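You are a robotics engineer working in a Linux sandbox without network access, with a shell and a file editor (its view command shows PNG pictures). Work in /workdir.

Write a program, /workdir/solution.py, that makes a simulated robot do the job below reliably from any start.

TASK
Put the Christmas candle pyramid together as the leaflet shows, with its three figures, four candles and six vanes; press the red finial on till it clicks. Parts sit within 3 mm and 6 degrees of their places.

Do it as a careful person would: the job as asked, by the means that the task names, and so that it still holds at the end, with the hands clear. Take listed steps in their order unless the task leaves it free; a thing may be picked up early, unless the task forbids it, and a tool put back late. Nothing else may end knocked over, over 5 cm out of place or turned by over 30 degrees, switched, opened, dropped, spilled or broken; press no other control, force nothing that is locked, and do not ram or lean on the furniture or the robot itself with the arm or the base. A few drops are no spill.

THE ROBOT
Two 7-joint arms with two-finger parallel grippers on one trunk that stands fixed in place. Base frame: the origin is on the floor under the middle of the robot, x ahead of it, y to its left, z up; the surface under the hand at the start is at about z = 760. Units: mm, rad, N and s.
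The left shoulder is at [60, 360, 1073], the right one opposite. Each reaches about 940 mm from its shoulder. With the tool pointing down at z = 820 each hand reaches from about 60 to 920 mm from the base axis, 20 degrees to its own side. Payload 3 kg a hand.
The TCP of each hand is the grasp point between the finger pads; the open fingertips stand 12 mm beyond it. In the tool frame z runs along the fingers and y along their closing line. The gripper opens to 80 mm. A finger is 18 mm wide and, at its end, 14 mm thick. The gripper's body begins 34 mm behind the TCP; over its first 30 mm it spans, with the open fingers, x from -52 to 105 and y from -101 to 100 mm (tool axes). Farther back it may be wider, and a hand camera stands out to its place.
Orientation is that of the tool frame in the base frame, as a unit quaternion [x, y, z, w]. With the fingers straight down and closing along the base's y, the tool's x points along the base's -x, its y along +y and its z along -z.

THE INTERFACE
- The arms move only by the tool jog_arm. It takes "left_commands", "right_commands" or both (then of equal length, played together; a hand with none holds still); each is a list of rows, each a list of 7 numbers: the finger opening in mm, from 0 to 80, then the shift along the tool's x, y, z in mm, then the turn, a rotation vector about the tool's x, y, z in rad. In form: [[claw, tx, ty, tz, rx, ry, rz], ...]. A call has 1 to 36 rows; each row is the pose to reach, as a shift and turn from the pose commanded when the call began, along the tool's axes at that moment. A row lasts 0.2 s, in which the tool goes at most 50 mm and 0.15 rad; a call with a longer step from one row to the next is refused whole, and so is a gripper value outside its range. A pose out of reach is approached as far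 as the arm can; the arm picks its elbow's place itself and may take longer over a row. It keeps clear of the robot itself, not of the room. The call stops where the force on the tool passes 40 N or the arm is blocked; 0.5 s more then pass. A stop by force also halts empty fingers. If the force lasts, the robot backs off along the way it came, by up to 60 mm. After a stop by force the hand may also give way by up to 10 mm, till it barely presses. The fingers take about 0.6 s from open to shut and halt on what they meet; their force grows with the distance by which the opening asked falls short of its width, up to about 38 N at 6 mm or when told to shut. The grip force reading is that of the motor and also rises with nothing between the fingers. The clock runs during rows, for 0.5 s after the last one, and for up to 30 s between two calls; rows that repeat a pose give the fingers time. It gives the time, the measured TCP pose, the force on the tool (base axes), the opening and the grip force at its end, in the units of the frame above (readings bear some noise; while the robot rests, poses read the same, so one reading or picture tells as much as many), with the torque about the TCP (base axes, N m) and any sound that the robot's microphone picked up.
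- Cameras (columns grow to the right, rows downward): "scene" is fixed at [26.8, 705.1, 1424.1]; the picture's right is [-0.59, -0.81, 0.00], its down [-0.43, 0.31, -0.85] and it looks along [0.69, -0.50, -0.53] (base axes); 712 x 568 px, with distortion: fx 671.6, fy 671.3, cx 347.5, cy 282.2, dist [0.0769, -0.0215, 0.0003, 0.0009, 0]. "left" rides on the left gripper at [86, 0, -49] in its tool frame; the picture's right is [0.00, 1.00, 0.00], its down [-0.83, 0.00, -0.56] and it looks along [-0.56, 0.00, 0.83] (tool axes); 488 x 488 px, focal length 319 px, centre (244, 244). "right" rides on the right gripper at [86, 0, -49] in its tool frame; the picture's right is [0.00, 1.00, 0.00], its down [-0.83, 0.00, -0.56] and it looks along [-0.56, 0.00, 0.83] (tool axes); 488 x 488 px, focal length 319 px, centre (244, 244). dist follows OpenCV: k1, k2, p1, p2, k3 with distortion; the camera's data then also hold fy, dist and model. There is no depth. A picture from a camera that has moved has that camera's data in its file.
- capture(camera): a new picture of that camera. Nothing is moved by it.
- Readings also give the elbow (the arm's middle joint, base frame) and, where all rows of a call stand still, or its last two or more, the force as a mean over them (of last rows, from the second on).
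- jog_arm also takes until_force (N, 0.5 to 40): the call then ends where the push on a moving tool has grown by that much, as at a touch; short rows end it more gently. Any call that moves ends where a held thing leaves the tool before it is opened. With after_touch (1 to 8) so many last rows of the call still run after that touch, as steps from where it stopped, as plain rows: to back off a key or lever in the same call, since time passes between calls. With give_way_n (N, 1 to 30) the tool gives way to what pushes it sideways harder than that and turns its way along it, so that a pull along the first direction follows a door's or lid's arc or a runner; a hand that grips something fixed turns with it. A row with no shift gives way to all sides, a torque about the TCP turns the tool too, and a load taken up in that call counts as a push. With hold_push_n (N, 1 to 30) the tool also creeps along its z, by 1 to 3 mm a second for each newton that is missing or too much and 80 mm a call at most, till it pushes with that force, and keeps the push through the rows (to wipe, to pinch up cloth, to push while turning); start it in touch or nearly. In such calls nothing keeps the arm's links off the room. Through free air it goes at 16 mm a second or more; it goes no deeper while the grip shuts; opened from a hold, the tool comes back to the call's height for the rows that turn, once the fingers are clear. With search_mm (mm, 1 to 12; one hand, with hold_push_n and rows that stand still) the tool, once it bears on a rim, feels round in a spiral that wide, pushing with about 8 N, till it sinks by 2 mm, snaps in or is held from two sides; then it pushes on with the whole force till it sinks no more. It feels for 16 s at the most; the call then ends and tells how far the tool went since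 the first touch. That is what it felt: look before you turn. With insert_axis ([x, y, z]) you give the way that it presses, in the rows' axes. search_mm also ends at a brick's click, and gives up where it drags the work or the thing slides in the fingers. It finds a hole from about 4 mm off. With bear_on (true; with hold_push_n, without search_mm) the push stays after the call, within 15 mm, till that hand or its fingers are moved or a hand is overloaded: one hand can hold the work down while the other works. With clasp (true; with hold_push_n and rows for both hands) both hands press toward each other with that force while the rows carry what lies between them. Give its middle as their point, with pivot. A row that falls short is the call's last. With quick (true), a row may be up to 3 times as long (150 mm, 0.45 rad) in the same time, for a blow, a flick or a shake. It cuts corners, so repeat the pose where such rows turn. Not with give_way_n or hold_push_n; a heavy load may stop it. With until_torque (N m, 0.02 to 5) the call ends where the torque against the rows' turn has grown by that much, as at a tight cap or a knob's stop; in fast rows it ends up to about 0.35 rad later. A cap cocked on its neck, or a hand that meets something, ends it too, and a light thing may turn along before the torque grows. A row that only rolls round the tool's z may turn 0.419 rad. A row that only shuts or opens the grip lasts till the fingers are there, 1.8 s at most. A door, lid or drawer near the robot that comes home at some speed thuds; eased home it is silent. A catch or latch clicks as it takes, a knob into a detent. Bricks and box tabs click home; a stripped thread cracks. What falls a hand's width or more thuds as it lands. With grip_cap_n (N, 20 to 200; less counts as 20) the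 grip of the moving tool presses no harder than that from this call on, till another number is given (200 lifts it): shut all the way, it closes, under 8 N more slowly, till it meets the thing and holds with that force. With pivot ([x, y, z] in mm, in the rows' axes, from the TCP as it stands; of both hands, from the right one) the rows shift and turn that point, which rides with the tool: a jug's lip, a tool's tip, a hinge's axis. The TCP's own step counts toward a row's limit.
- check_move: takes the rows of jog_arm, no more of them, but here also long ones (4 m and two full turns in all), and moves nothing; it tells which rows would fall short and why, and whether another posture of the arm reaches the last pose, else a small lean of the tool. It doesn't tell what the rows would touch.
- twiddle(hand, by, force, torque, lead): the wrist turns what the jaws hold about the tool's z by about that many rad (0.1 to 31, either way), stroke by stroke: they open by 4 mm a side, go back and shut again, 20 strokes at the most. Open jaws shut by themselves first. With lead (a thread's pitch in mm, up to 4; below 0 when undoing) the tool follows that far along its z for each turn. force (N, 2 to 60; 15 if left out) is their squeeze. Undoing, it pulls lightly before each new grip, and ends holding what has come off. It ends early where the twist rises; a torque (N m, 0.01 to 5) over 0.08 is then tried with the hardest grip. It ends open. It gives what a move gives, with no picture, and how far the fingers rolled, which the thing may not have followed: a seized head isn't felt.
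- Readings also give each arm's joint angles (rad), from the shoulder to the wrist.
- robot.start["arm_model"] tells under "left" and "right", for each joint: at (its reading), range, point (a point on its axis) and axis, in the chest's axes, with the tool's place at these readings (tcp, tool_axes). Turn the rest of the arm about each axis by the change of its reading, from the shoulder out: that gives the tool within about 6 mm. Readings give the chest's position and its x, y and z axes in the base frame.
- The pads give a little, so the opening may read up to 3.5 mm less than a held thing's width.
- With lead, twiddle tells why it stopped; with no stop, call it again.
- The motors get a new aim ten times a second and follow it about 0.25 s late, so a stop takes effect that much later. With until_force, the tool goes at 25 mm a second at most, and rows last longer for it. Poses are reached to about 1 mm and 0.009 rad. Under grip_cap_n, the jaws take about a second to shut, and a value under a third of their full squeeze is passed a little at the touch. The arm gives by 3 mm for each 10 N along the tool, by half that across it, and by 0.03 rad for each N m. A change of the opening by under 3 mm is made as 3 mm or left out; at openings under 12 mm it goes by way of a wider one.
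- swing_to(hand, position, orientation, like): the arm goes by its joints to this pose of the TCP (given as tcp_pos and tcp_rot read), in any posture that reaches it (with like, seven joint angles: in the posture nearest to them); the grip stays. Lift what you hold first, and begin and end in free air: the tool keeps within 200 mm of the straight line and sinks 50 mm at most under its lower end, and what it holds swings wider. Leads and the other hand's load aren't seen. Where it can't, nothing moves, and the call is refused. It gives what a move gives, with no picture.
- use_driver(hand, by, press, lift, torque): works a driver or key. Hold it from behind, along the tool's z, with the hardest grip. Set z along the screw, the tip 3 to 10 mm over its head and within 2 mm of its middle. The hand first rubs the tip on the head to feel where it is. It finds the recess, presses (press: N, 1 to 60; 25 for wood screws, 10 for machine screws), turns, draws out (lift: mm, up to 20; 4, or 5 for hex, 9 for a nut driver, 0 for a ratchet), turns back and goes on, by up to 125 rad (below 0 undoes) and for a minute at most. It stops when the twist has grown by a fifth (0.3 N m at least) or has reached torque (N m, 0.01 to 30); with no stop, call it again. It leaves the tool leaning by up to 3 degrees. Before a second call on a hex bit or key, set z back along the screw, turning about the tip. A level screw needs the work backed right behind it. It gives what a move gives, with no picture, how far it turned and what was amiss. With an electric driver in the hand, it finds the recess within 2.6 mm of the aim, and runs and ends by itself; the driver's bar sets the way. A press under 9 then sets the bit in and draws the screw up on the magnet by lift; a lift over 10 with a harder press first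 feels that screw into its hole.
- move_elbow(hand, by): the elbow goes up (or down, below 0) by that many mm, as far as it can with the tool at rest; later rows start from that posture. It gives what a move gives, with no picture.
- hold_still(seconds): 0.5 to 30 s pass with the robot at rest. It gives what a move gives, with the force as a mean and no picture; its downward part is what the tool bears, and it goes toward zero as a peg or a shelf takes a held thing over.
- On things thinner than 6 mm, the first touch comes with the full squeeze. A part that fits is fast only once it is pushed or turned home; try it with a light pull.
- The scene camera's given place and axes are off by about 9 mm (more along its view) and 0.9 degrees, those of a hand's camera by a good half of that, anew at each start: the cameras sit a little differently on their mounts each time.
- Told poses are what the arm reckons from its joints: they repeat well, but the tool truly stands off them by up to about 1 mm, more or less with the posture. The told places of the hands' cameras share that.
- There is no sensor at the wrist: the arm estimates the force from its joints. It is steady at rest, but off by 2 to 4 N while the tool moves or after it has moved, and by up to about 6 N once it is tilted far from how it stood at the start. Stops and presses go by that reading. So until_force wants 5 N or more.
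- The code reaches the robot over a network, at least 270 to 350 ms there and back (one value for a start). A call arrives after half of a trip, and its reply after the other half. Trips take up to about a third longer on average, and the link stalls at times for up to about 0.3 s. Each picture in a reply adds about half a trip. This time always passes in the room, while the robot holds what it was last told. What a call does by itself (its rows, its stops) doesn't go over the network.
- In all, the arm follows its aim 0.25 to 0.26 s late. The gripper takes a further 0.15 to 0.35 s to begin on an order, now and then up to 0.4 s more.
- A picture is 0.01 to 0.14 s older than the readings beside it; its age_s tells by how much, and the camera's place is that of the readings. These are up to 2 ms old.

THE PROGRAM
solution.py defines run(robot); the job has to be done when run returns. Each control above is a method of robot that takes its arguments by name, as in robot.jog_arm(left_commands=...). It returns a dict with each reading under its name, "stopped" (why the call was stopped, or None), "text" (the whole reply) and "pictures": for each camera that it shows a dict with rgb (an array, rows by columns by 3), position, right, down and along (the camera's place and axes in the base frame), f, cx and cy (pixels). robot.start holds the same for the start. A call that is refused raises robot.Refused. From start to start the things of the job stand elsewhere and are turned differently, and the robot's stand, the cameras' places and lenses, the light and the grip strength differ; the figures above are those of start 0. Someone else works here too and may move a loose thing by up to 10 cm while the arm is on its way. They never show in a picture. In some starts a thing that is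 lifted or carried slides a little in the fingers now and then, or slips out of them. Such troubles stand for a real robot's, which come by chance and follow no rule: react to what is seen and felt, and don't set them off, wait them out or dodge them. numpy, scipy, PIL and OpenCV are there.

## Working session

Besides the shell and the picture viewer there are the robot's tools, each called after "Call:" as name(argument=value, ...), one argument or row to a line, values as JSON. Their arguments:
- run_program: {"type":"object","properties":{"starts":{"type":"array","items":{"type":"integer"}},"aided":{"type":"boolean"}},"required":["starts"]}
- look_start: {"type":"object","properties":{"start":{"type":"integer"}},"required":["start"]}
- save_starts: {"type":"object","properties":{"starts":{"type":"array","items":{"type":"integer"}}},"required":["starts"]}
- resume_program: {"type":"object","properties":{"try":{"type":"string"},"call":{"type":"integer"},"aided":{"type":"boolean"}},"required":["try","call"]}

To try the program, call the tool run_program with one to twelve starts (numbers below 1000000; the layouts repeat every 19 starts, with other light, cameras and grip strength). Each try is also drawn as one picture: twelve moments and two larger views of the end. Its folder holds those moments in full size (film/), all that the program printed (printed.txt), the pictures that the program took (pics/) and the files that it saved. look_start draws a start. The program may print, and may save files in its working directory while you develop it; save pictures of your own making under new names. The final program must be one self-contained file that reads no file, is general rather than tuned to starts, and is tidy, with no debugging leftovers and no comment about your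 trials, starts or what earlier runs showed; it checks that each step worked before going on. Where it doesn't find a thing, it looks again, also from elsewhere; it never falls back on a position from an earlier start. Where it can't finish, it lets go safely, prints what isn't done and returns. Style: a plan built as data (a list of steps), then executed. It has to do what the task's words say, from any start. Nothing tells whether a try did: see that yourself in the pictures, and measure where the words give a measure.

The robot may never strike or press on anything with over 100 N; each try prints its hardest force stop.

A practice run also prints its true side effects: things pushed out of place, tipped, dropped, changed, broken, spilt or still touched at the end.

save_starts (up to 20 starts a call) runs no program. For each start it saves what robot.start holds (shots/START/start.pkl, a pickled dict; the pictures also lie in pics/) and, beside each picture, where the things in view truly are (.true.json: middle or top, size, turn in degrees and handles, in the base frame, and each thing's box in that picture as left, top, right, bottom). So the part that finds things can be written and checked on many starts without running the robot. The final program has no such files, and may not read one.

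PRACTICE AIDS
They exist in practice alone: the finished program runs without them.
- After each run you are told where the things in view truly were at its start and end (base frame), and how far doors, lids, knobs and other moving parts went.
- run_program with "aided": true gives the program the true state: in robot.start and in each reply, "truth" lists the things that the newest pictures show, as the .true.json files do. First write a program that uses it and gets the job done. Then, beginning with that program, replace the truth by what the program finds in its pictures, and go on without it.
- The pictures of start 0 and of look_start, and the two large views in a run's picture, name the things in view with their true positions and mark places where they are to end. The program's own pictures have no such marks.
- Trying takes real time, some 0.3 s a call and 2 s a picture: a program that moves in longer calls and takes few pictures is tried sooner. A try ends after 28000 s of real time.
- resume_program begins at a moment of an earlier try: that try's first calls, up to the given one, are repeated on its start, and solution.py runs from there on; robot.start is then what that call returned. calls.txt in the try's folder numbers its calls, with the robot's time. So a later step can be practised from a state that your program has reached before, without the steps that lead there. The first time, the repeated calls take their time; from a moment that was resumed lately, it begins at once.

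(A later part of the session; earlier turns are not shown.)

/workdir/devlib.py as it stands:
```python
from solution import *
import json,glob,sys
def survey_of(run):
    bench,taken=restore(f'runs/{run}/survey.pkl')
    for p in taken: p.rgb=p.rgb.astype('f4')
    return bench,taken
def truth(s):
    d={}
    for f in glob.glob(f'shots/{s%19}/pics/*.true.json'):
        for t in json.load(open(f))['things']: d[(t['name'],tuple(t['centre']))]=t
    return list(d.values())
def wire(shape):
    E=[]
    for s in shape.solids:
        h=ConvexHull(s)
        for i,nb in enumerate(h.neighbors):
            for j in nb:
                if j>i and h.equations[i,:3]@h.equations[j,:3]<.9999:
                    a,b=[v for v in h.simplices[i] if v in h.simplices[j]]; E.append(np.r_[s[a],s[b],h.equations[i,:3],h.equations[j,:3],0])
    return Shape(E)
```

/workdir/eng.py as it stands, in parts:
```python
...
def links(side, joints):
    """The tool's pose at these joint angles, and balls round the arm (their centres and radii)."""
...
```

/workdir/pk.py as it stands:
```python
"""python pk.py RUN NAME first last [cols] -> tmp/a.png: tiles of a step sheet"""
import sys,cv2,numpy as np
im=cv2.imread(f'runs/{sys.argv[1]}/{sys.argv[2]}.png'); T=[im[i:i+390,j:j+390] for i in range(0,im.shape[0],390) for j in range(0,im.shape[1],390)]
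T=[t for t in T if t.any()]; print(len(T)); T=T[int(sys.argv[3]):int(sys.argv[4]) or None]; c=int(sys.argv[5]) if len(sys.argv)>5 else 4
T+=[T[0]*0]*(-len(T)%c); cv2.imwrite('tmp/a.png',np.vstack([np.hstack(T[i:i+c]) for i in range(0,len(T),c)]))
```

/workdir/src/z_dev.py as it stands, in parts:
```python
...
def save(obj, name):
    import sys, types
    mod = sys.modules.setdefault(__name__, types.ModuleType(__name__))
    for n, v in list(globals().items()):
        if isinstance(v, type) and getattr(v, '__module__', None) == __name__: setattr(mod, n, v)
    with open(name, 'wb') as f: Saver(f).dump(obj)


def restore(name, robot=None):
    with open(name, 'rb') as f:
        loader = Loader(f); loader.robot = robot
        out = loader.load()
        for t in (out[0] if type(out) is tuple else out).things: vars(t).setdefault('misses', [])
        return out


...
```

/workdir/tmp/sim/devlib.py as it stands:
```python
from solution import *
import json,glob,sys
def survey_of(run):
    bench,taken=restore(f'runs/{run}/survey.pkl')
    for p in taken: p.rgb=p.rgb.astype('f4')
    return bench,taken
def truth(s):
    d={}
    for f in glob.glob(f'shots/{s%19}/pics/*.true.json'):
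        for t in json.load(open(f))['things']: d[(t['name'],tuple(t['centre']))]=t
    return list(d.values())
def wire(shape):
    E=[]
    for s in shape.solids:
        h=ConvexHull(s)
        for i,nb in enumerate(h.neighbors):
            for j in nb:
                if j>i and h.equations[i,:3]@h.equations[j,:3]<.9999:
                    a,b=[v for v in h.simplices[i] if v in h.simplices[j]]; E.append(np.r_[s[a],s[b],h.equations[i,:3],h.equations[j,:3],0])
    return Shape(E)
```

View /workdir/tmp/a.png

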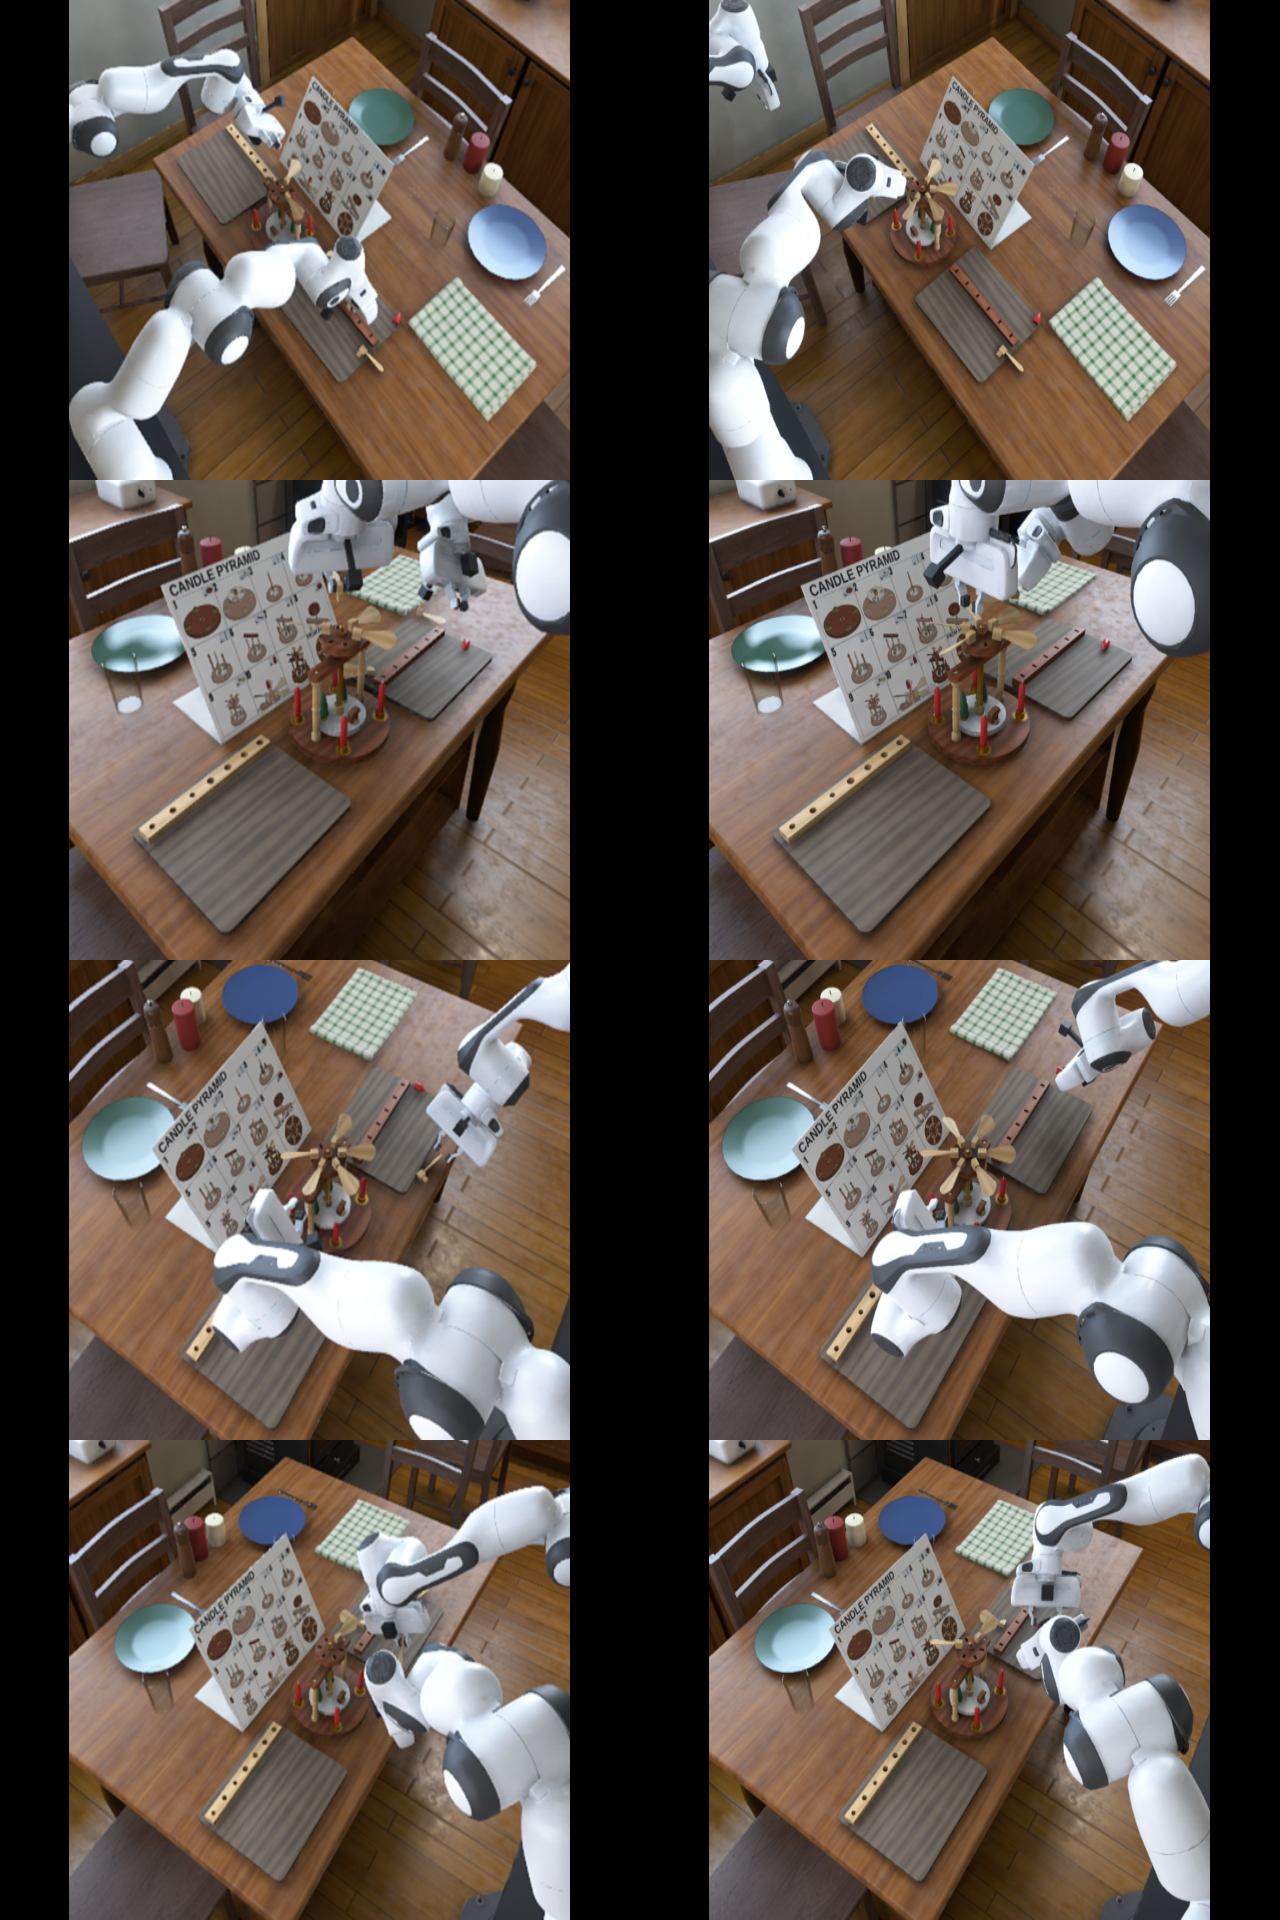

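```bash
cd /workdir; python - <<'E'
import sys; sys.path.insert(0,'.')
from devlib import *
bench,_=restore('runs/023_start60/last.pkl')
save((bench,714,21),'runs/023_start60/ckx.pkl')
E
cat > tmp/x1.py <<'E'
arm=bench.arms[1]
q0=arm.joints.copy(); q1=np.array([0.21,0.52,-0.01,1.69,1.34,0.43,0.06])
def sw(name,q,like=True):
    T=links('right',q)[0]
    try:
        r=robot.swing_to(hand='right',position=T[:3,3].tolist(),orientation=Rotation.from_matrix(T[:3,:3]).as_quat().tolist(),**({'like':q.tolist()} if like else {}))
        print(name,'OK',np.array(r['right_joint angles']),'asked',q); return r
    except robot.Refused as e: print(name,'REFUSED',e)
def test(name,q,like=True):
    if sw(name,q,like): sw('  back',q0)
test('same',q1)
test('zero',q0)
for f in (0.05,0.25,0.5,0.75): test('f%.2f'%f,q0+f*(q1-q0))
test('nolike',q1,False)
for j,d in ((1,-0.1),(6,-0.5),(5,0.3),(5,-0.3),(4,-0.5),(0,0.3)):
    q=q0.copy(); q[j]+=d; q[1]-=0.03; test('j%d %+.1f'%(j+1,d),q)
q=q0.copy(); q[1]-=0.1
if sw('up',q): sw('  then goal',q1)
print(robot.last['text'])
E
echo '{"from":"023_start60/ckx.pkl","exec":"tmp/x1.py","until":0}' > dev.json
```

```text
(no output)
```

Call:
resume_program(
  try="023_start60",
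  call=714,
)

```text
start 60: the program ran to its end; ended at 1380 s after 27 calls; force stops 0; side effects: pyr finial is still touched; picture: runs/024_start60/film.png
truly, at the start (base frame, mm): pyramid base middle [770.0, 20.0, 776.0], turned -90.0 degrees; pyramid turntable middle [700.0, 250.0, 785.0], turned -90.0 degrees; pyramid spindle middle [848.0, 413.0, 874.0], turned -90.0 degrees; little bear middle [593.0, 301.0, 776.0], turned -50.0 degrees; little spruce middle [738.0, 354.0, 803.0], turned -51.0 degrees; little spruce middle [805.0, 305.0, 803.0], turned -84.0 degrees; turned pillar middle [848.0, 457.0, 849.0], turned -90.0 degrees; turned pillar middle [848.0, 369.0, 849.0], turned -90.0 degrees; cross beam middle [647.0, -375.0, 776.0], turned 93.0 degrees; pyramid candle middle [848.0, 325.0, 807.0], turned -90.0 degrees; pyramid candle middle [848.0, 281.0, 807.0], turned -90.0 degrees; pyramid candle middle [848.0, 237.0, 807.0], turned -90.0 degrees; pyramid candle middle [848.0, 193.0, 807.0], turned -90.0 degrees; rotor hub middle [675.0, -175.0, 783.0], turned -90.0 degrees; rotor vane middle [587.0, -231.0, 772.0], turned -109.0 degrees; rotor vane middle [809.0, -209.0, 789.0], turned 0.0 degrees
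truly, at the end (base frame, mm): pyramid base middle [770.0, 20.0, 776.0], turned -90.0 degrees; pyramid turntable middle [770.0, 20.0, 797.0], turned -89.0 degrees; pyramid spindle middle [770.0, 20.0, 870.0], turned -123.0 degrees; little bear middle [730.0, 18.0, 802.0], turned -89.0 degrees; little spruce middle [790.0, -14.0, 819.0], turned -174.0 degrees; little spruce middle [789.0, 54.0, 819.0], turned 174.0 degrees; turned pillar middle [770.0, 98.0, 843.0], turned -115.0 degrees; turned pillar middle [770.0, -58.0, 843.0], turned -138.0 degrees; cross beam middle [770.0, 20.0, 914.0], turned 90.0 degrees; pyramid candle middle [836.0, -46.0, 817.0], turned -148.0 degrees; pyramid candle middle [704.0, -46.0, 817.0], turned -83.0 degrees; pyramid candle middle [704.0, 86.0, 817.0], turned -98.0 degrees; pyramid candle middle [836.0, 86.0, 817.0], turned -115.0 degrees; rotor hub middle [770.0, 20.0, 951.0], turned -89.0 degrees; rotor vane middle [829.0, -12.0, 957.0], turned -29.0 degrees; rotor vane middle [711.0, 52.0, 957.0], turned 151.0 degrees

  back OK [ 0.07  0.65 -0.1   1.85  2.08  0.12  1.23] asked [ 0.07  0.65 -0.11  1.85  2.09  0.13  1.22]
nolike OK [-0.12  0.55  0.4   1.71  1.12  0.29  0.13] asked [ 0.21  0.52 -0.01  1.69  1.34  0.43  0.06]
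  back OK [ 0.07  0.65 -0.1   1.85  2.08  0.13  1.23] asked [ 0.07  0.65 -0.11  1.85  2.09  0.13  1.22]
j2 -0.1 OK [ 0.07  0.52 -0.1   1.85  2.09  0.13  1.22] asked [ 0.07  0.52 -0.11  1.85  2.09  0.13  1.22]
  back OK [ 0.07  0.65 -0.1   1.85  2.1   0.13  1.2 ] asked [ 0.07  0.65 -0.11  1.85  2.09  0.13  1.22]
j7 -0.5 OK [ 0.08  0.62 -0.11  1.85  2.1   0.13  0.72] asked [ 0.07  0.62 -0.11  1.85  2.09  0.13  0.72]
  back OK [ 0.07  0.65 -0.1   1.84  2.1   0.13  1.21] asked [ 0.07  0.65 -0.11  1.85  2.09  0.13  1.22]
j6 +0.3 OK [ 0.08  0.62 -0.11  1.85  2.09  0.43  1.22] asked [ 0.07  0.62 -0.11  1.85  2.09  0.43  1.22]
  back OK [ 0.07  0.65 -0.11  1.84  2.1   0.13  1.22] asked [ 0.07  0.65 -0.11  1.85  2.09  0.13  1.22]
j6 -0.3 OK [ 0.07  0.61 -0.1   1.86  2.04 -0.17  1.27] asked [ 0.07  0.62 -0.11  1.85  2.09 -0.17  1.22]
  back OK [ 0.07  0.65 -0.1   1.84  2.11  0.13  1.2 ] asked [ 0.07  0.65 -0.11  1.85  2.09  0.13  1.22]
j5 -0.5 OK [ 0.07  0.62 -0.1   1.85  1.6   0.13  1.21] asked [ 0.07  0.62 -0.11  1.85  1.59  0.13  1.22]
  back OK [ 0.07  0.65 -0.1   1.84  2.09  0.12  1.22] asked [ 0.07  0.65 -0.11  1.85  2.09  0.13  1.22]
j1 +0.3 OK [ 0.36  0.62 -0.09  1.84  2.1   0.13  1.21] asked [ 0.37  0.62 -0.11  1.85  2.09  0.13  1.22]
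  back OK [ 0.07  0.65 -0.1   1.85  2.09  0.13  1.23] asked [ 0.07  0.65 -0.11  1.85  2.09  0.13  1.22]
up OK [ 0.07  0.55 -0.1   1.85  2.08  0.13  1.23] asked [ 0.07  0.55 -0.11  1.85  2.09  0.13  1.22]
  then goal REFUSED it found no way there; nothing moved
time: 1379.6
left_tcp_pos: [750.5, 177.6, 972.1]
left_tcp_rot: [-0.283, 0.681, -0.669, -0.097]
left_force: [-1.8, 1.8, -0.5]
left_moment: [-0.23, 0.06, 0.2]
left_grip_width: 17.4
left_grasp_force: 0.0
left_joint angles: [0.328, 0.691, -0.398, 1.735, 1.871, 1.504, -0.243]
left_elbow: [316.8, 307.0, 1267.8]
right_tcp_pos: [740.8, -434.5, 900.8]
right_tcp_rot: [0.917, -0.056, 0.391, -0.058]
right_force: [0.1, 0.5, -1.4]
right_moment: [-0.05, -0.27, -0.09]
right_grip_width: 17.4
right_grasp_force: 38.0
right_joint angles: [0.066, 0.545, -0.099, 1.848, 2.084, 0.127, 1.227]
right_elbow: [293.9, -353.0, 1300.8]
chest position: [-0.3, -0.0, 1073.0]
chest axes: [[1.0, 0.0, 0.0001], [0.0, 1.0, 0.0], [-0.0001, 0.0, 1.0]]
ALL STEPS DONE
calls 741 sim 1379.6 real 78 cpu 2 MB 88
```

```bash
cd /workdir; head -14 runs/024_start60/printed.txt | cut -c1-200
```

```text
same REFUSED it found no way there; nothing moved
zero OK [ 0.07  0.65 -0.11  1.85  2.09  0.13  1.22] asked [ 0.07  0.65 -0.11  1.85  2.09  0.13  1.22]
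  back OK [ 0.07  0.65 -0.11  1.85  2.09  0.13  1.22] asked [ 0.07  0.65 -0.11  1.85  2.09  0.13  1.22]
f0.05 OK [ 0.08  0.64 -0.11  1.84  2.05  0.15  1.18] asked [ 0.08  0.64 -0.1   1.84  2.06  0.14  1.16]
  back OK [ 0.07  0.65 -0.1   1.85  2.08  0.12  1.23] asked [ 0.07  0.65 -0.11  1.85  2.09  0.13  1.22]
f0.25 OK [ 0.1   0.61 -0.07  1.81  1.9   0.2   0.94] asked [ 0.11  0.61 -0.08  1.81  1.9   0.2   0.93]
  back OK [ 0.07  0.65 -0.1   1.84  2.09  0.12  1.21] asked [ 0.07  0.65 -0.11  1.85  2.09  0.13  1.22]
f0.50 OK [ 0.15  0.58 -0.07  1.77  1.72  0.28  0.64] asked [ 0.14  0.58 -0.06  1.77  1.72  0.28  0.64]
  back OK [ 0.05  0.64 -0.08  1.84  2.1   0.12  1.2 ] asked [ 0.07  0.65 -0.11  1.85  2.09  0.13  1.22]
f0.75 OK [ 0.15  0.55 -0.01  1.73  1.51  0.35  0.36] asked [ 0.18  0.55 -0.03  1.73  1.53  0.35  0.35]
  back OK [ 0.07  0.65 -0.1   1.85  2.08  0.12  1.23] asked [ 0.07  0.65 -0.11  1.85  2.09  0.13  1.22]
nolike OK [-0.12  0.55  0.4   1.71  1.12  0.29  0.13] asked [ 0.21  0.52 -0.01  1.69  1.34  0.43  0.06]
  back OK [ 0.07  0.65 -0.1   1.85  2.08  0.13  1.23] asked [ 0.07  0.65 -0.11  1.85  2.09  0.13  1.22]
j2 -0.1 OK [ 0.07  0.52 -0.1   1.85  2.09  0.13  1.22] asked [ 0.07  0.52 -0.11  1.85  2.09  0.13  1.22]
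```

```bash
cd /workdir; grep "seek" runs/023_start57/log.txt | cut -c1-200 | tail -8; tail -5 runs/023_start57/log.txt | cut -c1-200; echo; grep "seek spruce" runs/023_start64/log.txt | head -1;  awk '/CHECKPOINT 3/{f=1} f' runs/023_start64/log.txt | cut -c1-220 | head -32; python pk.py 023_start64 last 0 8
```

```text
  72   161s seek finial [('1.15', [862, -338, 779], 91)]
  72   161s seek mat [('1.05', [750, 425, 765], 0)]
  72   161s seek turntable [('1.15', [700, 350, 785], 0)]
  72   161s seek candle [('0.96', [849, 424, 812], 2), ('0.96', [851, 380, 812], 0), ('0.88', [850, 336, 812], 1), ('0.87', [849, 292, 812], 0)]
  72   161s seek pillar [('0.92', [849, 557, 849], 0), ('0.82', [848, 469, 849], 0)]
  72   161s seek spindle [('1.04', [848, 513, 874], 0)]
  72   161s seek spruce [('1.00', [571, 406, 793], 1), ('0.92', [711, 443, 803], 1)]
  82   209s seek bear [('0.69', [822, 38, 766], 105)]
 199   422s choose NONE ['[834.4   47.12 769.75] yaw 130.6 tilt 104.8']
 199   422s choose_any None
 199   422s PRINT put a bear on the turntable: no bear can be picked up
 199   422s PRINT FAILED at step 5 Trouble('no bear can be picked up')
 199   422s PRINT calls 199 sim 421.5 real 743 cpu 119 MB 386

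  75   168s seek spruce [('0.79', [745, 532, 803], 0), ('0.76', [807, 420, 803], 1)]
 161   329s CHECKPOINT 3 call 161 real 672
 161   329s choose spruce cost 1.8 [807.54 419.95 770.23] yaw -92.8 tilt 1.0 l[w24 o40 at [ 1  0 35] lean 21 az 188]  -> l[w24 o40 at [ 1  0 35] lean 20 az 221]
 162   339s     l swing_to   tcp [775.6 414.9 886.2] F [-1.  -2.5  1.1] w 39.7 
 163   339s   track spruce LOST 0.47 n3 [807.54 419.95 770.23] yaw -92.8 tilt 1.0
 163   339s PRINT put a spruce on the turntable: the spruce is not where it was
 164   342s     l swing_to   tcp [766.9 295.2 931.1] F [-0.4 -1.4  1.3] w 39.7 
 166   345s     l swing_to   tcp [750.6 508.6 949.6] F [-0.9  0.   0.3] w 39.7 
 168   348s     l swing_to   tcp [665.5 403.3 920.4] F [-2.2 -0.9  2. ] w 39.7 
 169   348s seek spruce [('0.77', [807, 419, 803], 2)]
 169   348s choose spruce cost 1.8 [807.1  419.73 770.38] yaw -91.6 tilt 1.7 l[w24 o40 at [ 1  0 35] lean 21 az 192]  -> l[w24 o40 at [ 1  0 35] lean 20 az 221]
 170   354s     l swing_to   tcp [779.6 412.6 875.6] F [-1.6 -1.   1.5] w 39.7 
 171   354s   track spruce LOST 0.48 n3 [807.1  419.73 770.38] yaw -91.6 tilt 1.7
 171   354s PRINT put a spruce on the turntable: the spruce is not where it was
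 172   357s     l swing_to   tcp [766.2 294.3 931.5] F [0.4 0.1 0.8] w 39.7 
 174   360s     l swing_to   tcp [750.2 506.9 950.3] F [-2.5 -1.5  0. ] w 39.7 
 176   363s     l swing_to   tcp [665.8 402.4 920.5] F [-1.9  0.1  1.6] w 39.7 
 177   363s seek spruce [('0.78', [807, 419, 803], 2)]
 177   363s choose spruce cost 1.8 [807.3  420.04 770.41] yaw -95.0 tilt 1.8 l[w24 o40 at [ 1  0 35] lean 21 az 189]  -> l[w24 o40 at [ 1  0 35] lean 20 az 221]
 178   370s     l swing_to   tcp [782.5 414.7 866.8] F [-1.9 -0.8  1.5] w 39.7 
 179   370s   track spruce LOST 0.46 n3 [807.3  420.04 770.41] yaw -95.0 tilt 1.8
 179   370s PRINT put a spruce on the turntable: the spruce is not where it was
 180   373s     l swing_to   tcp [767.1 294.3 931.8] F [-1.   1.6 -0.4] w 39.7 
 182   376s     l swing_to   tcp [750.1 507.1 949.8] F [-0.9 -0.6  0.8] w 39.7 
 184   379s     l swing_to   tcp [665.1 402.5 920.5] F [-0.4  1.4 -0.8] w 39.7 
 185   379s seek spruce [('0.80', [807, 419, 803], 2)]
 185   379s choose spruce cost 1.8 [806.67 420.22 770.43] yaw -86.6 tilt 1.9 l[w24 o40 at [ 1  0 35] lean 21 az 198]  -> l[w24 o40 at [ 1  0 35] lean 20 az 221]
 186   386s     l swing_to   tcp [777.3 409.5 884.9] F [-2.  -1.   1.6] w 39.7 
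 187   386s   track spruce LOST 0.46 n3 [806.67 420.22 770.43] yaw -86.6 tilt 1.9
 187   386s PRINT put a spruce on the turntable: the spruce is not where it was
 188   388s     l swing_to   tcp [767.2 294.4 931.6] F [-0.4  0.9  0.4] w 39.7 
 190   391s     l swing_to   tcp [749.5 507.5 949.7] F [-1.6  0.6  0.8] w 39.7 
 192   394s     l swing_to   tcp [665.5 402.9 920.5] F [-1.   1.7  1.3] w 39.7 
7
```

View /workdir/tmp/a.png

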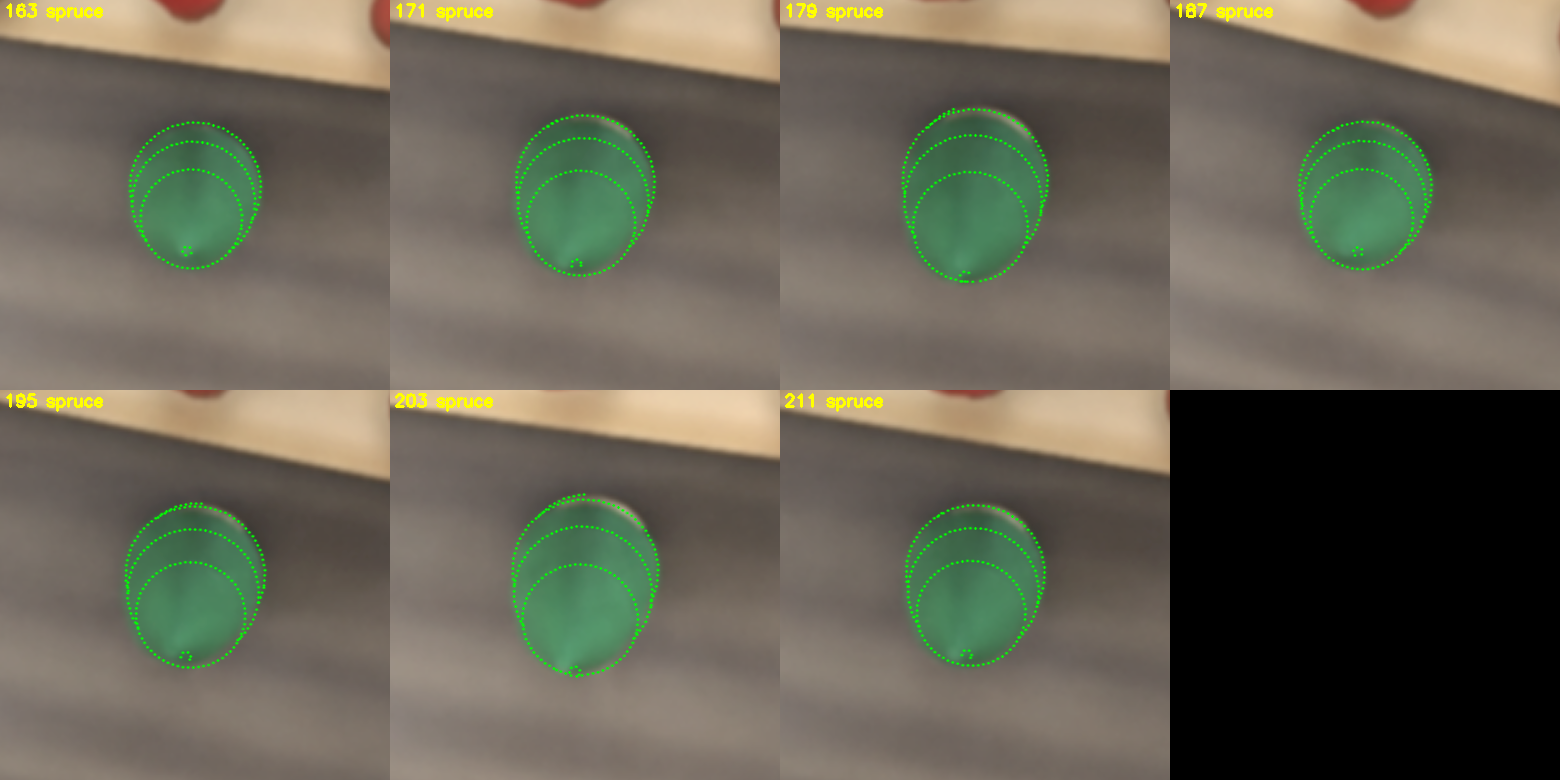

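```bash
cd /workdir && ls && wc -l src/* && cat dev.json
```

```text
ba.py
build.sh
c1.py
c2.py
c3.py
c4.py
c5.py
c6.py
c7.py
cal_t.py
cal_t2.py
dev.json
devlib.py
dv.py
dv2.py
ed.py
eng.py
f1.py
f2.py
f3.py
f4.py
f5.py
fin1.py
lens_t.py
m1.py
m2.py
m3.py
m4.py
p1.py
p2.py
p3.py
p4.py
p5.py
pics
pk.py
runs
shots
solution.py
src
start0
t1.py
t2.py
t3.py
tmp
tools_montage.py
v1.py
v2.py
   207 src/a_geom.py
   165 src/b_fit.py
    37 src/base0.py
   181 src/c_parts.py
   200 src/d_find.py
    23 src/e1.py
    46 src/e2.py
   213 src/e_arm.py
   241 src/f_room.py
   164 src/g_survey.py
   392 src/h_plan.py
   243 src/i_work.py
   191 src/j_job.py
    38 src/kin.py
   185 src/z_dev.py
  2526 total
{"from":"023_start60/ckx.pkl","exec":"tmp/x1.py","until":0}
```

```bash
cd /workdir && cat src/a_geom.py src/b_fit.py
```

```text
import contextlib
import functools
import heapq
import itertools

import cv2
import numpy as np
from scipy.spatial import ConvexHull, cKDTree
from scipy.spatial.transform import Rotation

# ---------------------------------------------------------------- poses (4 x 4, mm; angles in degrees)

UP = np.array([0.0, 0.0, 1.0])


def shift(x=0.0, y=0.0, z=0.0):
    pose = np.eye(4)
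    pose[:3, 3] = x, y, z
    return pose


def turn(axis, degrees):
    pose = np.eye(4)
    i, j = {'x': (1, 2), 'y': (2, 0), 'z': (0, 1)}[axis]
    c, s = np.cos(np.radians(degrees)), np.sin(np.radians(degrees))
    pose[i, i], pose[i, j], pose[j, i], pose[j, j] = c, -s, s, c
    return pose


def pose_of(rotation, position):
    pose = np.eye(4)
    pose[:3, :3], pose[:3, 3] = rotation, position
    return pose


def from_vector(vector):
    """The pose for a shift and a rotation vector (rad)."""
    return pose_of(cv2.Rodrigues(np.array(vector[3:], float))[0], vector[:3])


def to_vector(pose):
    return np.r_[pose[:3, 3], Rotation.from_matrix(pose[:3, :3]).as_rotvec()]


def inv(pose):
    return pose_of(pose[:3, :3].T, -pose[:3, :3].T @ pose[:3, 3])


def apply(pose, points):
    points = np.asarray(points, float)
    return (pose[:3, :3] @ points.reshape(-1, 3).T + pose[:3, 3:]).T.reshape(points.shape)


def unit(vectors):
    return vectors / np.maximum(np.linalg.norm(vectors, axis=-1, keepdims=True), 1e-9)


def yaw_of(pose):
    return np.degrees(np.arctan2(pose[1, 0], pose[0, 0]))


def tilt_of(pose):
    return np.degrees(np.arccos(np.clip(pose[2, 2], -1, 1)))


def angle_between(a, b):
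    return np.degrees(np.arccos(np.clip((np.sum(a[:3, :3] * b[:3, :3]) - 1) / 2, -1, 1)))


def distance(a, b):
    return np.linalg.norm(a[:3, 3] - b[:3, 3])


# ---------------------------------------------------------------- shapes

class Shape:
    """A rigid thing: its edges, to match with pictures, and convex solids, to hide things and keep clear of.

    An edge is a row of its two ends, the normals of its two faces and whether it is a crease."""

    def __init__(self, edges=(), solids=()):
        self.edges = np.array(edges, float).reshape(-1, 13)
        self.solids = [np.array(solid, float) for solid in solids]
        self._planes = None

    def __add__(self, other):
        return Shape(np.vstack([self.edges, other.edges]), self.solids + other.solids)

    def at(self, pose):
        e, rotation = self.edges, pose[:3, :3].T
        edges = np.c_[apply(pose, e[:, :3]), apply(pose, e[:, 3:6]), e[:, 6:9] @ rotation, e[:, 9:12] @ rotation,
                      e[:, 12]]
        return Shape(edges, [apply(pose, solid) for solid in self.solids])

    def copies(self, poses):
        return sum((self.at(pose) for pose in poses), Shape())

    def _prepare(self):
        if self._planes is None:
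            groups = [np.unique(ConvexHull(solid).equations.round(5), axis=0) for solid in self.solids]
            self._planes = np.vstack(groups)
            self._starts = np.cumsum([0] + [len(group) for group in groups[:-1]])
            self.corners = np.vstack(self.solids)
            self.low, self.high = self.corners.min(0), self.corners.max(0)
            self.middle, self.radius = (self.low + self.high) / 2, np.linalg.norm(self.high - self.low) / 2
        return self

    def hides(self, eye, points, grow):
        """Which of the points does the shape, grown by so many mm, hide from the eye?"""
        self._prepare()
        hidden = np.zeros(len(points), bool)
        rays = points - eye
        along = np.clip((rays @ (self.middle - eye)) / (rays * rays).sum(1), 0, 1)
        near = np.linalg.norm(eye + along[:, None] * rays - self.middle, axis=1) < self.radius + 2
        if near.any():
            rate = rays[near] @ self._planes[:, :3].T
            cut = (grow - self._planes[:, :3] @ eye - self._planes[:, 3]) / np.where(rate == 0, 1e-9, rate)
            enter = np.maximum.reduceat(np.where(rate < 0, cut, 0), self._starts, axis=1)
            leave = np.minimum.reduceat(np.where(rate >= 0, cut, 1), self._starts, axis=1)
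            hidden[near] = (enter < np.minimum(leave, 1)).any(1)
        return hidden

    def gap(self, points, reach=np.inf):
        """About how far each point is from the shape, below 0 inside; beyond the reach only roughly."""
        self._prepare()
        x, y, z = (np.abs(points[:, k] - self.middle[k]) - (self.high[k] - self.middle[k]) for k in range(3))
        gaps = np.maximum(np.maximum(x, y), z)
        near = gaps < reach
        if near.any():
            heights = self._planes[:, :3] @ points[near].T + self._planes[:, 3:]
            gaps[near] = np.min([group.max(0) for group in np.split(heights, self._starts[1:])], axis=0)
        return gaps

    @functools.lru_cache(maxsize=200)
    def skin(self, spacing):
        """Points all over the surface, about so far apart."""
        corners, others = [], []
        for solid in self.solids:
            corners.append(solid)
            for triangle in solid[ConvexHull(solid).simplices]:
                steps = int(2 * np.ptp(triangle, axis=0).max() / spacing) + 1
                i, j = np.tril_indices(steps + 1)
                others.append(np.c_[steps - i, i - j, j] @ triangle / steps)
        points = np.vstack(corners + others)
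        points = points[np.sort(np.unique(np.round(points / spacing), axis=0, return_index=True)[1])]
        return points[self.gap(points) > -0.5]


def circle(radius, sides=32):
    angles = 2 * np.pi * np.arange(sides) / sides
    return radius * np.c_[np.cos(angles), np.sin(angles)]


def rectangle(length, width, corner=0.0):
    signs = [(1, 1), (-1, 1), (-1, -1), (1, -1)]
    if not corner:
        return np.array(signs) * [length / 2, width / 2]
    arcs = circle(corner, 24)
    return np.array([np.multiply(sign, [length / 2 - corner, width / 2 - corner]) + arcs[(6 * k + i) % 24]
                     for k, sign in enumerate(signs) for i in range(7)])


def at_height(outline, z):
    return np.c_[outline, np.full(len(outline), z)]


def edge_rows(start, end, normal_a, normal_b):
    normal_a, normal_b = np.broadcast_to(normal_a, start.shape), np.broadcast_to(normal_b, start.shape)
    return np.c_[start, end, normal_a, normal_b, (normal_a * normal_b).sum(1) < np.cos(np.radians(35))]


def loft(rings):
    """A body through level rings that run counter-clockwise; rings that go down again line a bore."""
    rings = np.array(rings, float)
    after = np.roll(rings, -1, axis=1)
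    sides = unit(np.cross(after[1:] - rings[:-1], rings[1:] - after[:-1]))
    faces = [-UP] + list(sides) + [UP]
    edges = [edge_rows(rings[k], after[k], faces[k], faces[k + 1]) for k in range(len(rings))]
    edges += [edge_rows(rings[k], rings[k + 1], sides[k], np.roll(sides[k], 1, axis=0)) for k in range(len(sides))]
    solids = [np.vstack(rings[k:k + 2]) for k in range(len(sides)) if rings[k + 1, 0, 2] > rings[k, 0, 2]]
    return Shape(np.vstack(edges), solids)


def lathe(profile, sides=32):
    return loft([at_height(circle(radius, sides), z) for radius, z in profile])


def prism(outline, low, high):
    return loft([at_height(outline, low), at_height(outline, high)])


def box(x0, x1, y0, y1, z0, z1):
    return prism(rectangle(x1 - x0, y1 - y0) + [(x0 + x1) / 2, (y0 + y1) / 2], z0, z1)


def hole(outline, z, facing=1):
    """The rim of a hole in a level face."""
    ring = at_height(outline, z)
    edges = edge_rows(ring, np.roll(ring, -1, axis=0), facing * UP, facing * UP)
    edges[:, 12] = 1
    return Shape(edges)


def around(count, radius, first=0.0, z=0.0):
    return [turn('z', first + 360 * k / count) @ shift(radius, 0, z) for k in range(count)]


# ---------------------------------------------------------------- matching shapes with pictures

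class Guess:
    """A pose that pictures may correct: how far off it may be, along and about its own axes (mm, degrees)."""

    def __init__(self, pose, spread=None):
        self.pose = pose.copy()
        self.trust(spread)

    def trust(self, spread):
        self.prior = self.pose.copy()
        self.spread = None
        if spread is not None:
            spread = np.repeat(spread, 6 // len(spread)).astype(float)
            self.spread = np.r_[spread[:3], np.radians(spread[3:])]
        return self


def chained(chain):
    pose = np.eye(4)
    for guess in chain:
        pose = pose @ guess.pose
    return pose


class Picture:
    """A hand camera's picture; chain leads from the base frame to the camera.

    hands and covers are what may be in its way, each as a shape and its chain; cast is its colour cast."""

    def __init__(self, data, chain, hands=(), covers=(), cast=(0, 0, 0)):
        self.rgb = cv2.GaussianBlur(np.asarray(data['rgb'], np.float32), (0, 0), 0.6)
        self.focal, self.centre = data['f'], np.array([data['cx'], data['cy']]) - 0.5
        self.size = np.array(self.rgb.shape[1::-1])
        self.chain, self.hands, self.covers, self.cast = list(chain), list(hands), list(covers), cast

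    @property
    def pose(self):
        return chained(self.chain)

    def pixels(self, seen):
        """Where points, given in the camera's frame, show."""
        return self.centre + self.focal * seen[..., :2] / np.maximum(seen[..., 2:], 1)

    def project(self, points):
        return self.pixels(apply(inv(self.pose), points))

    def on_level(self, pixels, z):
        pixels, pose = np.atleast_2d(pixels), self.pose
        rays = np.c_[(pixels - self.centre) / self.focal, np.ones(len(pixels))] @ pose[:3, :3].T
        return pose[:3, 3] + rays * (z - pose[2, 3]) / np.minimum(rays[:, 2:], -1e-3)

    def inside(self, pixels, margin=3):
        return ((pixels > margin) & (pixels < self.size - 1 - margin)).all(-1)

    def shows(self, point, within=np.inf):
        seen = apply(inv(self.pose), point)
        return 20 < seen[2] < within and self.inside(self.pixels(seen), 30)

    def sample(self, pixels, layer=None):
        pixels = np.asarray(pixels, np.float32)
        return cv2.remap(self.rgb if layer is None else layer, pixels[..., 0], pixels[..., 1], cv2.INTER_LINEAR,
                         borderMode=cv2.BORDER_REPLICATE)

    def covered(self, points, but=None):
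        hidden, eye = np.zeros(len(points), bool), self.pose[:3, 3]
        for shape, chain in self.hands + self.covers:
            if chain[-1] is not but:
                back = inv(chained(chain))
                hidden |= shape.hides(apply(back, eye), apply(back, points), 0.7)
        return hidden


def visible_edges(picture, shape, chain, most=400):
    """Points along the edges that show: in the shape's frame, as pixels, and the edges' normals in the picture."""
    placed = chained(chain)
    view = inv(picture.pose) @ placed
    eye, e = inv(view)[:3, 3], shape.edges
    sight = unit(eye - (e[:, :3] + e[:, 3:6]) / 2)
    facing_a, facing_b = (sight * e[:, 6:9]).sum(1), (sight * e[:, 9:12]).sum(1)
    e = e[((facing_a > 0) != (facing_b > 0)) | ((e[:, 12] > 0) & (np.minimum(facing_a, facing_b) > 0.1))]
    start, end = apply(view, e[:, :3]), apply(view, e[:, 3:6])
    run = picture.pixels(end) - picture.pixels(start)
    lengths = np.minimum(np.linalg.norm(run, axis=1), 600) * (np.minimum(start[:, 2], end[:, 2]) > 20)
    total = np.cumsum(np.r_[0, lengths])
    marks = np.arange(0.5, total[-1], max(2.0, total[-1] / most))
    which = np.searchsorted(total, marks, side='right') - 1
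    points = e[which, :3] + ((marks - total[which]) / lengths[which])[:, None] * (e[which, 3:6] - e[which, :3])
    pixels = picture.pixels(apply(view, points))
    normals = unit(run[which] @ [[0, 1.0], [-1.0, 0]])
    shows = picture.inside(pixels)
    if shape.solids:
        shows[shows] = ~shape.hides(eye, points[shows], -0.15)
    shows[shows] = ~picture.covered(apply(placed, points[shows]), chain[-1])
    return points[shows], pixels[shows], normals[shows]


def edge_offsets(picture, pixels, normals, reach):
    """How far along each normal the likeliest edge lies, and how clear it is (0 to 1)."""
    steps = np.arange(-np.ceil(reach) - 1.5, np.ceil(reach) + 1.6, 0.5)
    lines = pixels[:, None] + steps[:, None] * normals[:, None]
    along = (normals @ [[0, 1.0], [-1.0, 0]])[:, None]
    colours = (picture.sample(lines - along) + picture.sample(lines) + picture.sample(lines + along)) / 3
    slope = np.linalg.norm(colours[:, 2:] - colours[:, :-2], axis=2)
    before, here, after = slope[:, :-2], slope[:, 1:-1], slope[:, 2:]
    offsets = steps[2:-2] + 0.25 * (before - after) / np.minimum(before - 2 * here + after, -1e-6)
    contrast = here / (60 + colours[:, 2:-2].mean(2))
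    clear = np.where((here > before) & (here >= after), contrast ** 2 / (contrast ** 2 + 0.06 ** 2), 0)
    best = np.argmax(np.minimum(contrast, 0.5) ** 0.3 * clear * np.exp(-(steps[2:-2] / reach) ** 2), axis=1)
    rows = np.arange(len(pixels))
    return np.clip(offsets[rows, best], -reach - 1, reach + 1), clear[rows, best]


def rates(picture, chain, points, normals, columns):
    """How the edge points move along their normals with each guess that is free."""
    camera, world = picture.pose, apply(chained(chain), points)
    seen = apply(inv(camera), world)
    pull = np.c_[normals, -(normals * seen[:, :2]).sum(1) / seen[:, 2]] * picture.focal / seen[:, 2:]
    pull = pull @ camera[:3, :3].T
    table = np.zeros((len(points), 6 * len(columns)))
    for sign, links in ((1, chain), (-1, picture.chain)):
        pose = np.eye(4)
        for guess in links:
            pose = pose @ guess.pose
            if guess in columns:
                local = pull @ pose[:3, :3]
                table[:, columns[guess]:columns[guess] + 6] += sign * np.c_[
                    local, np.cross(apply(inv(pose), world), local)]
    return table


def fit(sightings, reaches=(4, 3, 2, 1.5, 1.5), most=400):
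    """Corrects all free guesses till the shapes' edges lie on those in the pictures.

    A sighting is (picture, shape, chain). Gives the share of each one's edges that match, and their counts."""
    free = list({guess: 0 for picture, _, chain in sightings for guess in picture.chain + list(chain)
                 if guess.spread is not None})
    columns = {guess: 6 * k for k, guess in enumerate(free)}
    stiffness = np.concatenate([guess.spread for guess in free] + [[]]) ** -2.0
    shares, counts = np.zeros(len(sightings)), np.zeros(len(sightings))
    for reach in reaches:
        tables, offsets, clears, owners = [], [], [], []
        for k, (picture, shape, chain) in enumerate(sightings):
            points, pixels, normals = visible_edges(picture, shape, chain, most)
            counts[k] = len(points)
            if len(points):
                offset, clear = edge_offsets(picture, pixels, normals, reach)
                tables.append(rates(picture, chain, points, normals, columns))
                offsets.append(offset), clears.append(clear), owners.append(np.full(len(points), k))
        if not tables:
            break
        table, offset, clear, owner = map(np.concatenate, (tables, offsets, clears, owners))
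        strayed = np.concatenate([to_vector(inv(guess.prior) @ guess.pose) for guess in free] + [[]])
        step, miss = np.zeros(len(strayed)), offset
        for width in (reach, reach / 2, reach / 3, reach / 4) if free else ():
            weight = 2.0 * clear / (1 + (miss / width) ** 2) ** 2 / max(1.0, reach / 2) ** 2
            step = np.linalg.solve(table.T @ (table * weight[:, None]) + np.diag(stiffness),
                                   table.T @ (weight * offset) - stiffness * strayed)
            miss = offset - table @ step
        for guess, column in columns.items():
            guess.pose = guess.pose @ from_vector(step[column:column + 6])
        shares = np.bincount(owner, clear * np.exp(-(miss / 0.9) ** 2), len(sightings)) / np.maximum(counts, 1)
    return shares, counts
```

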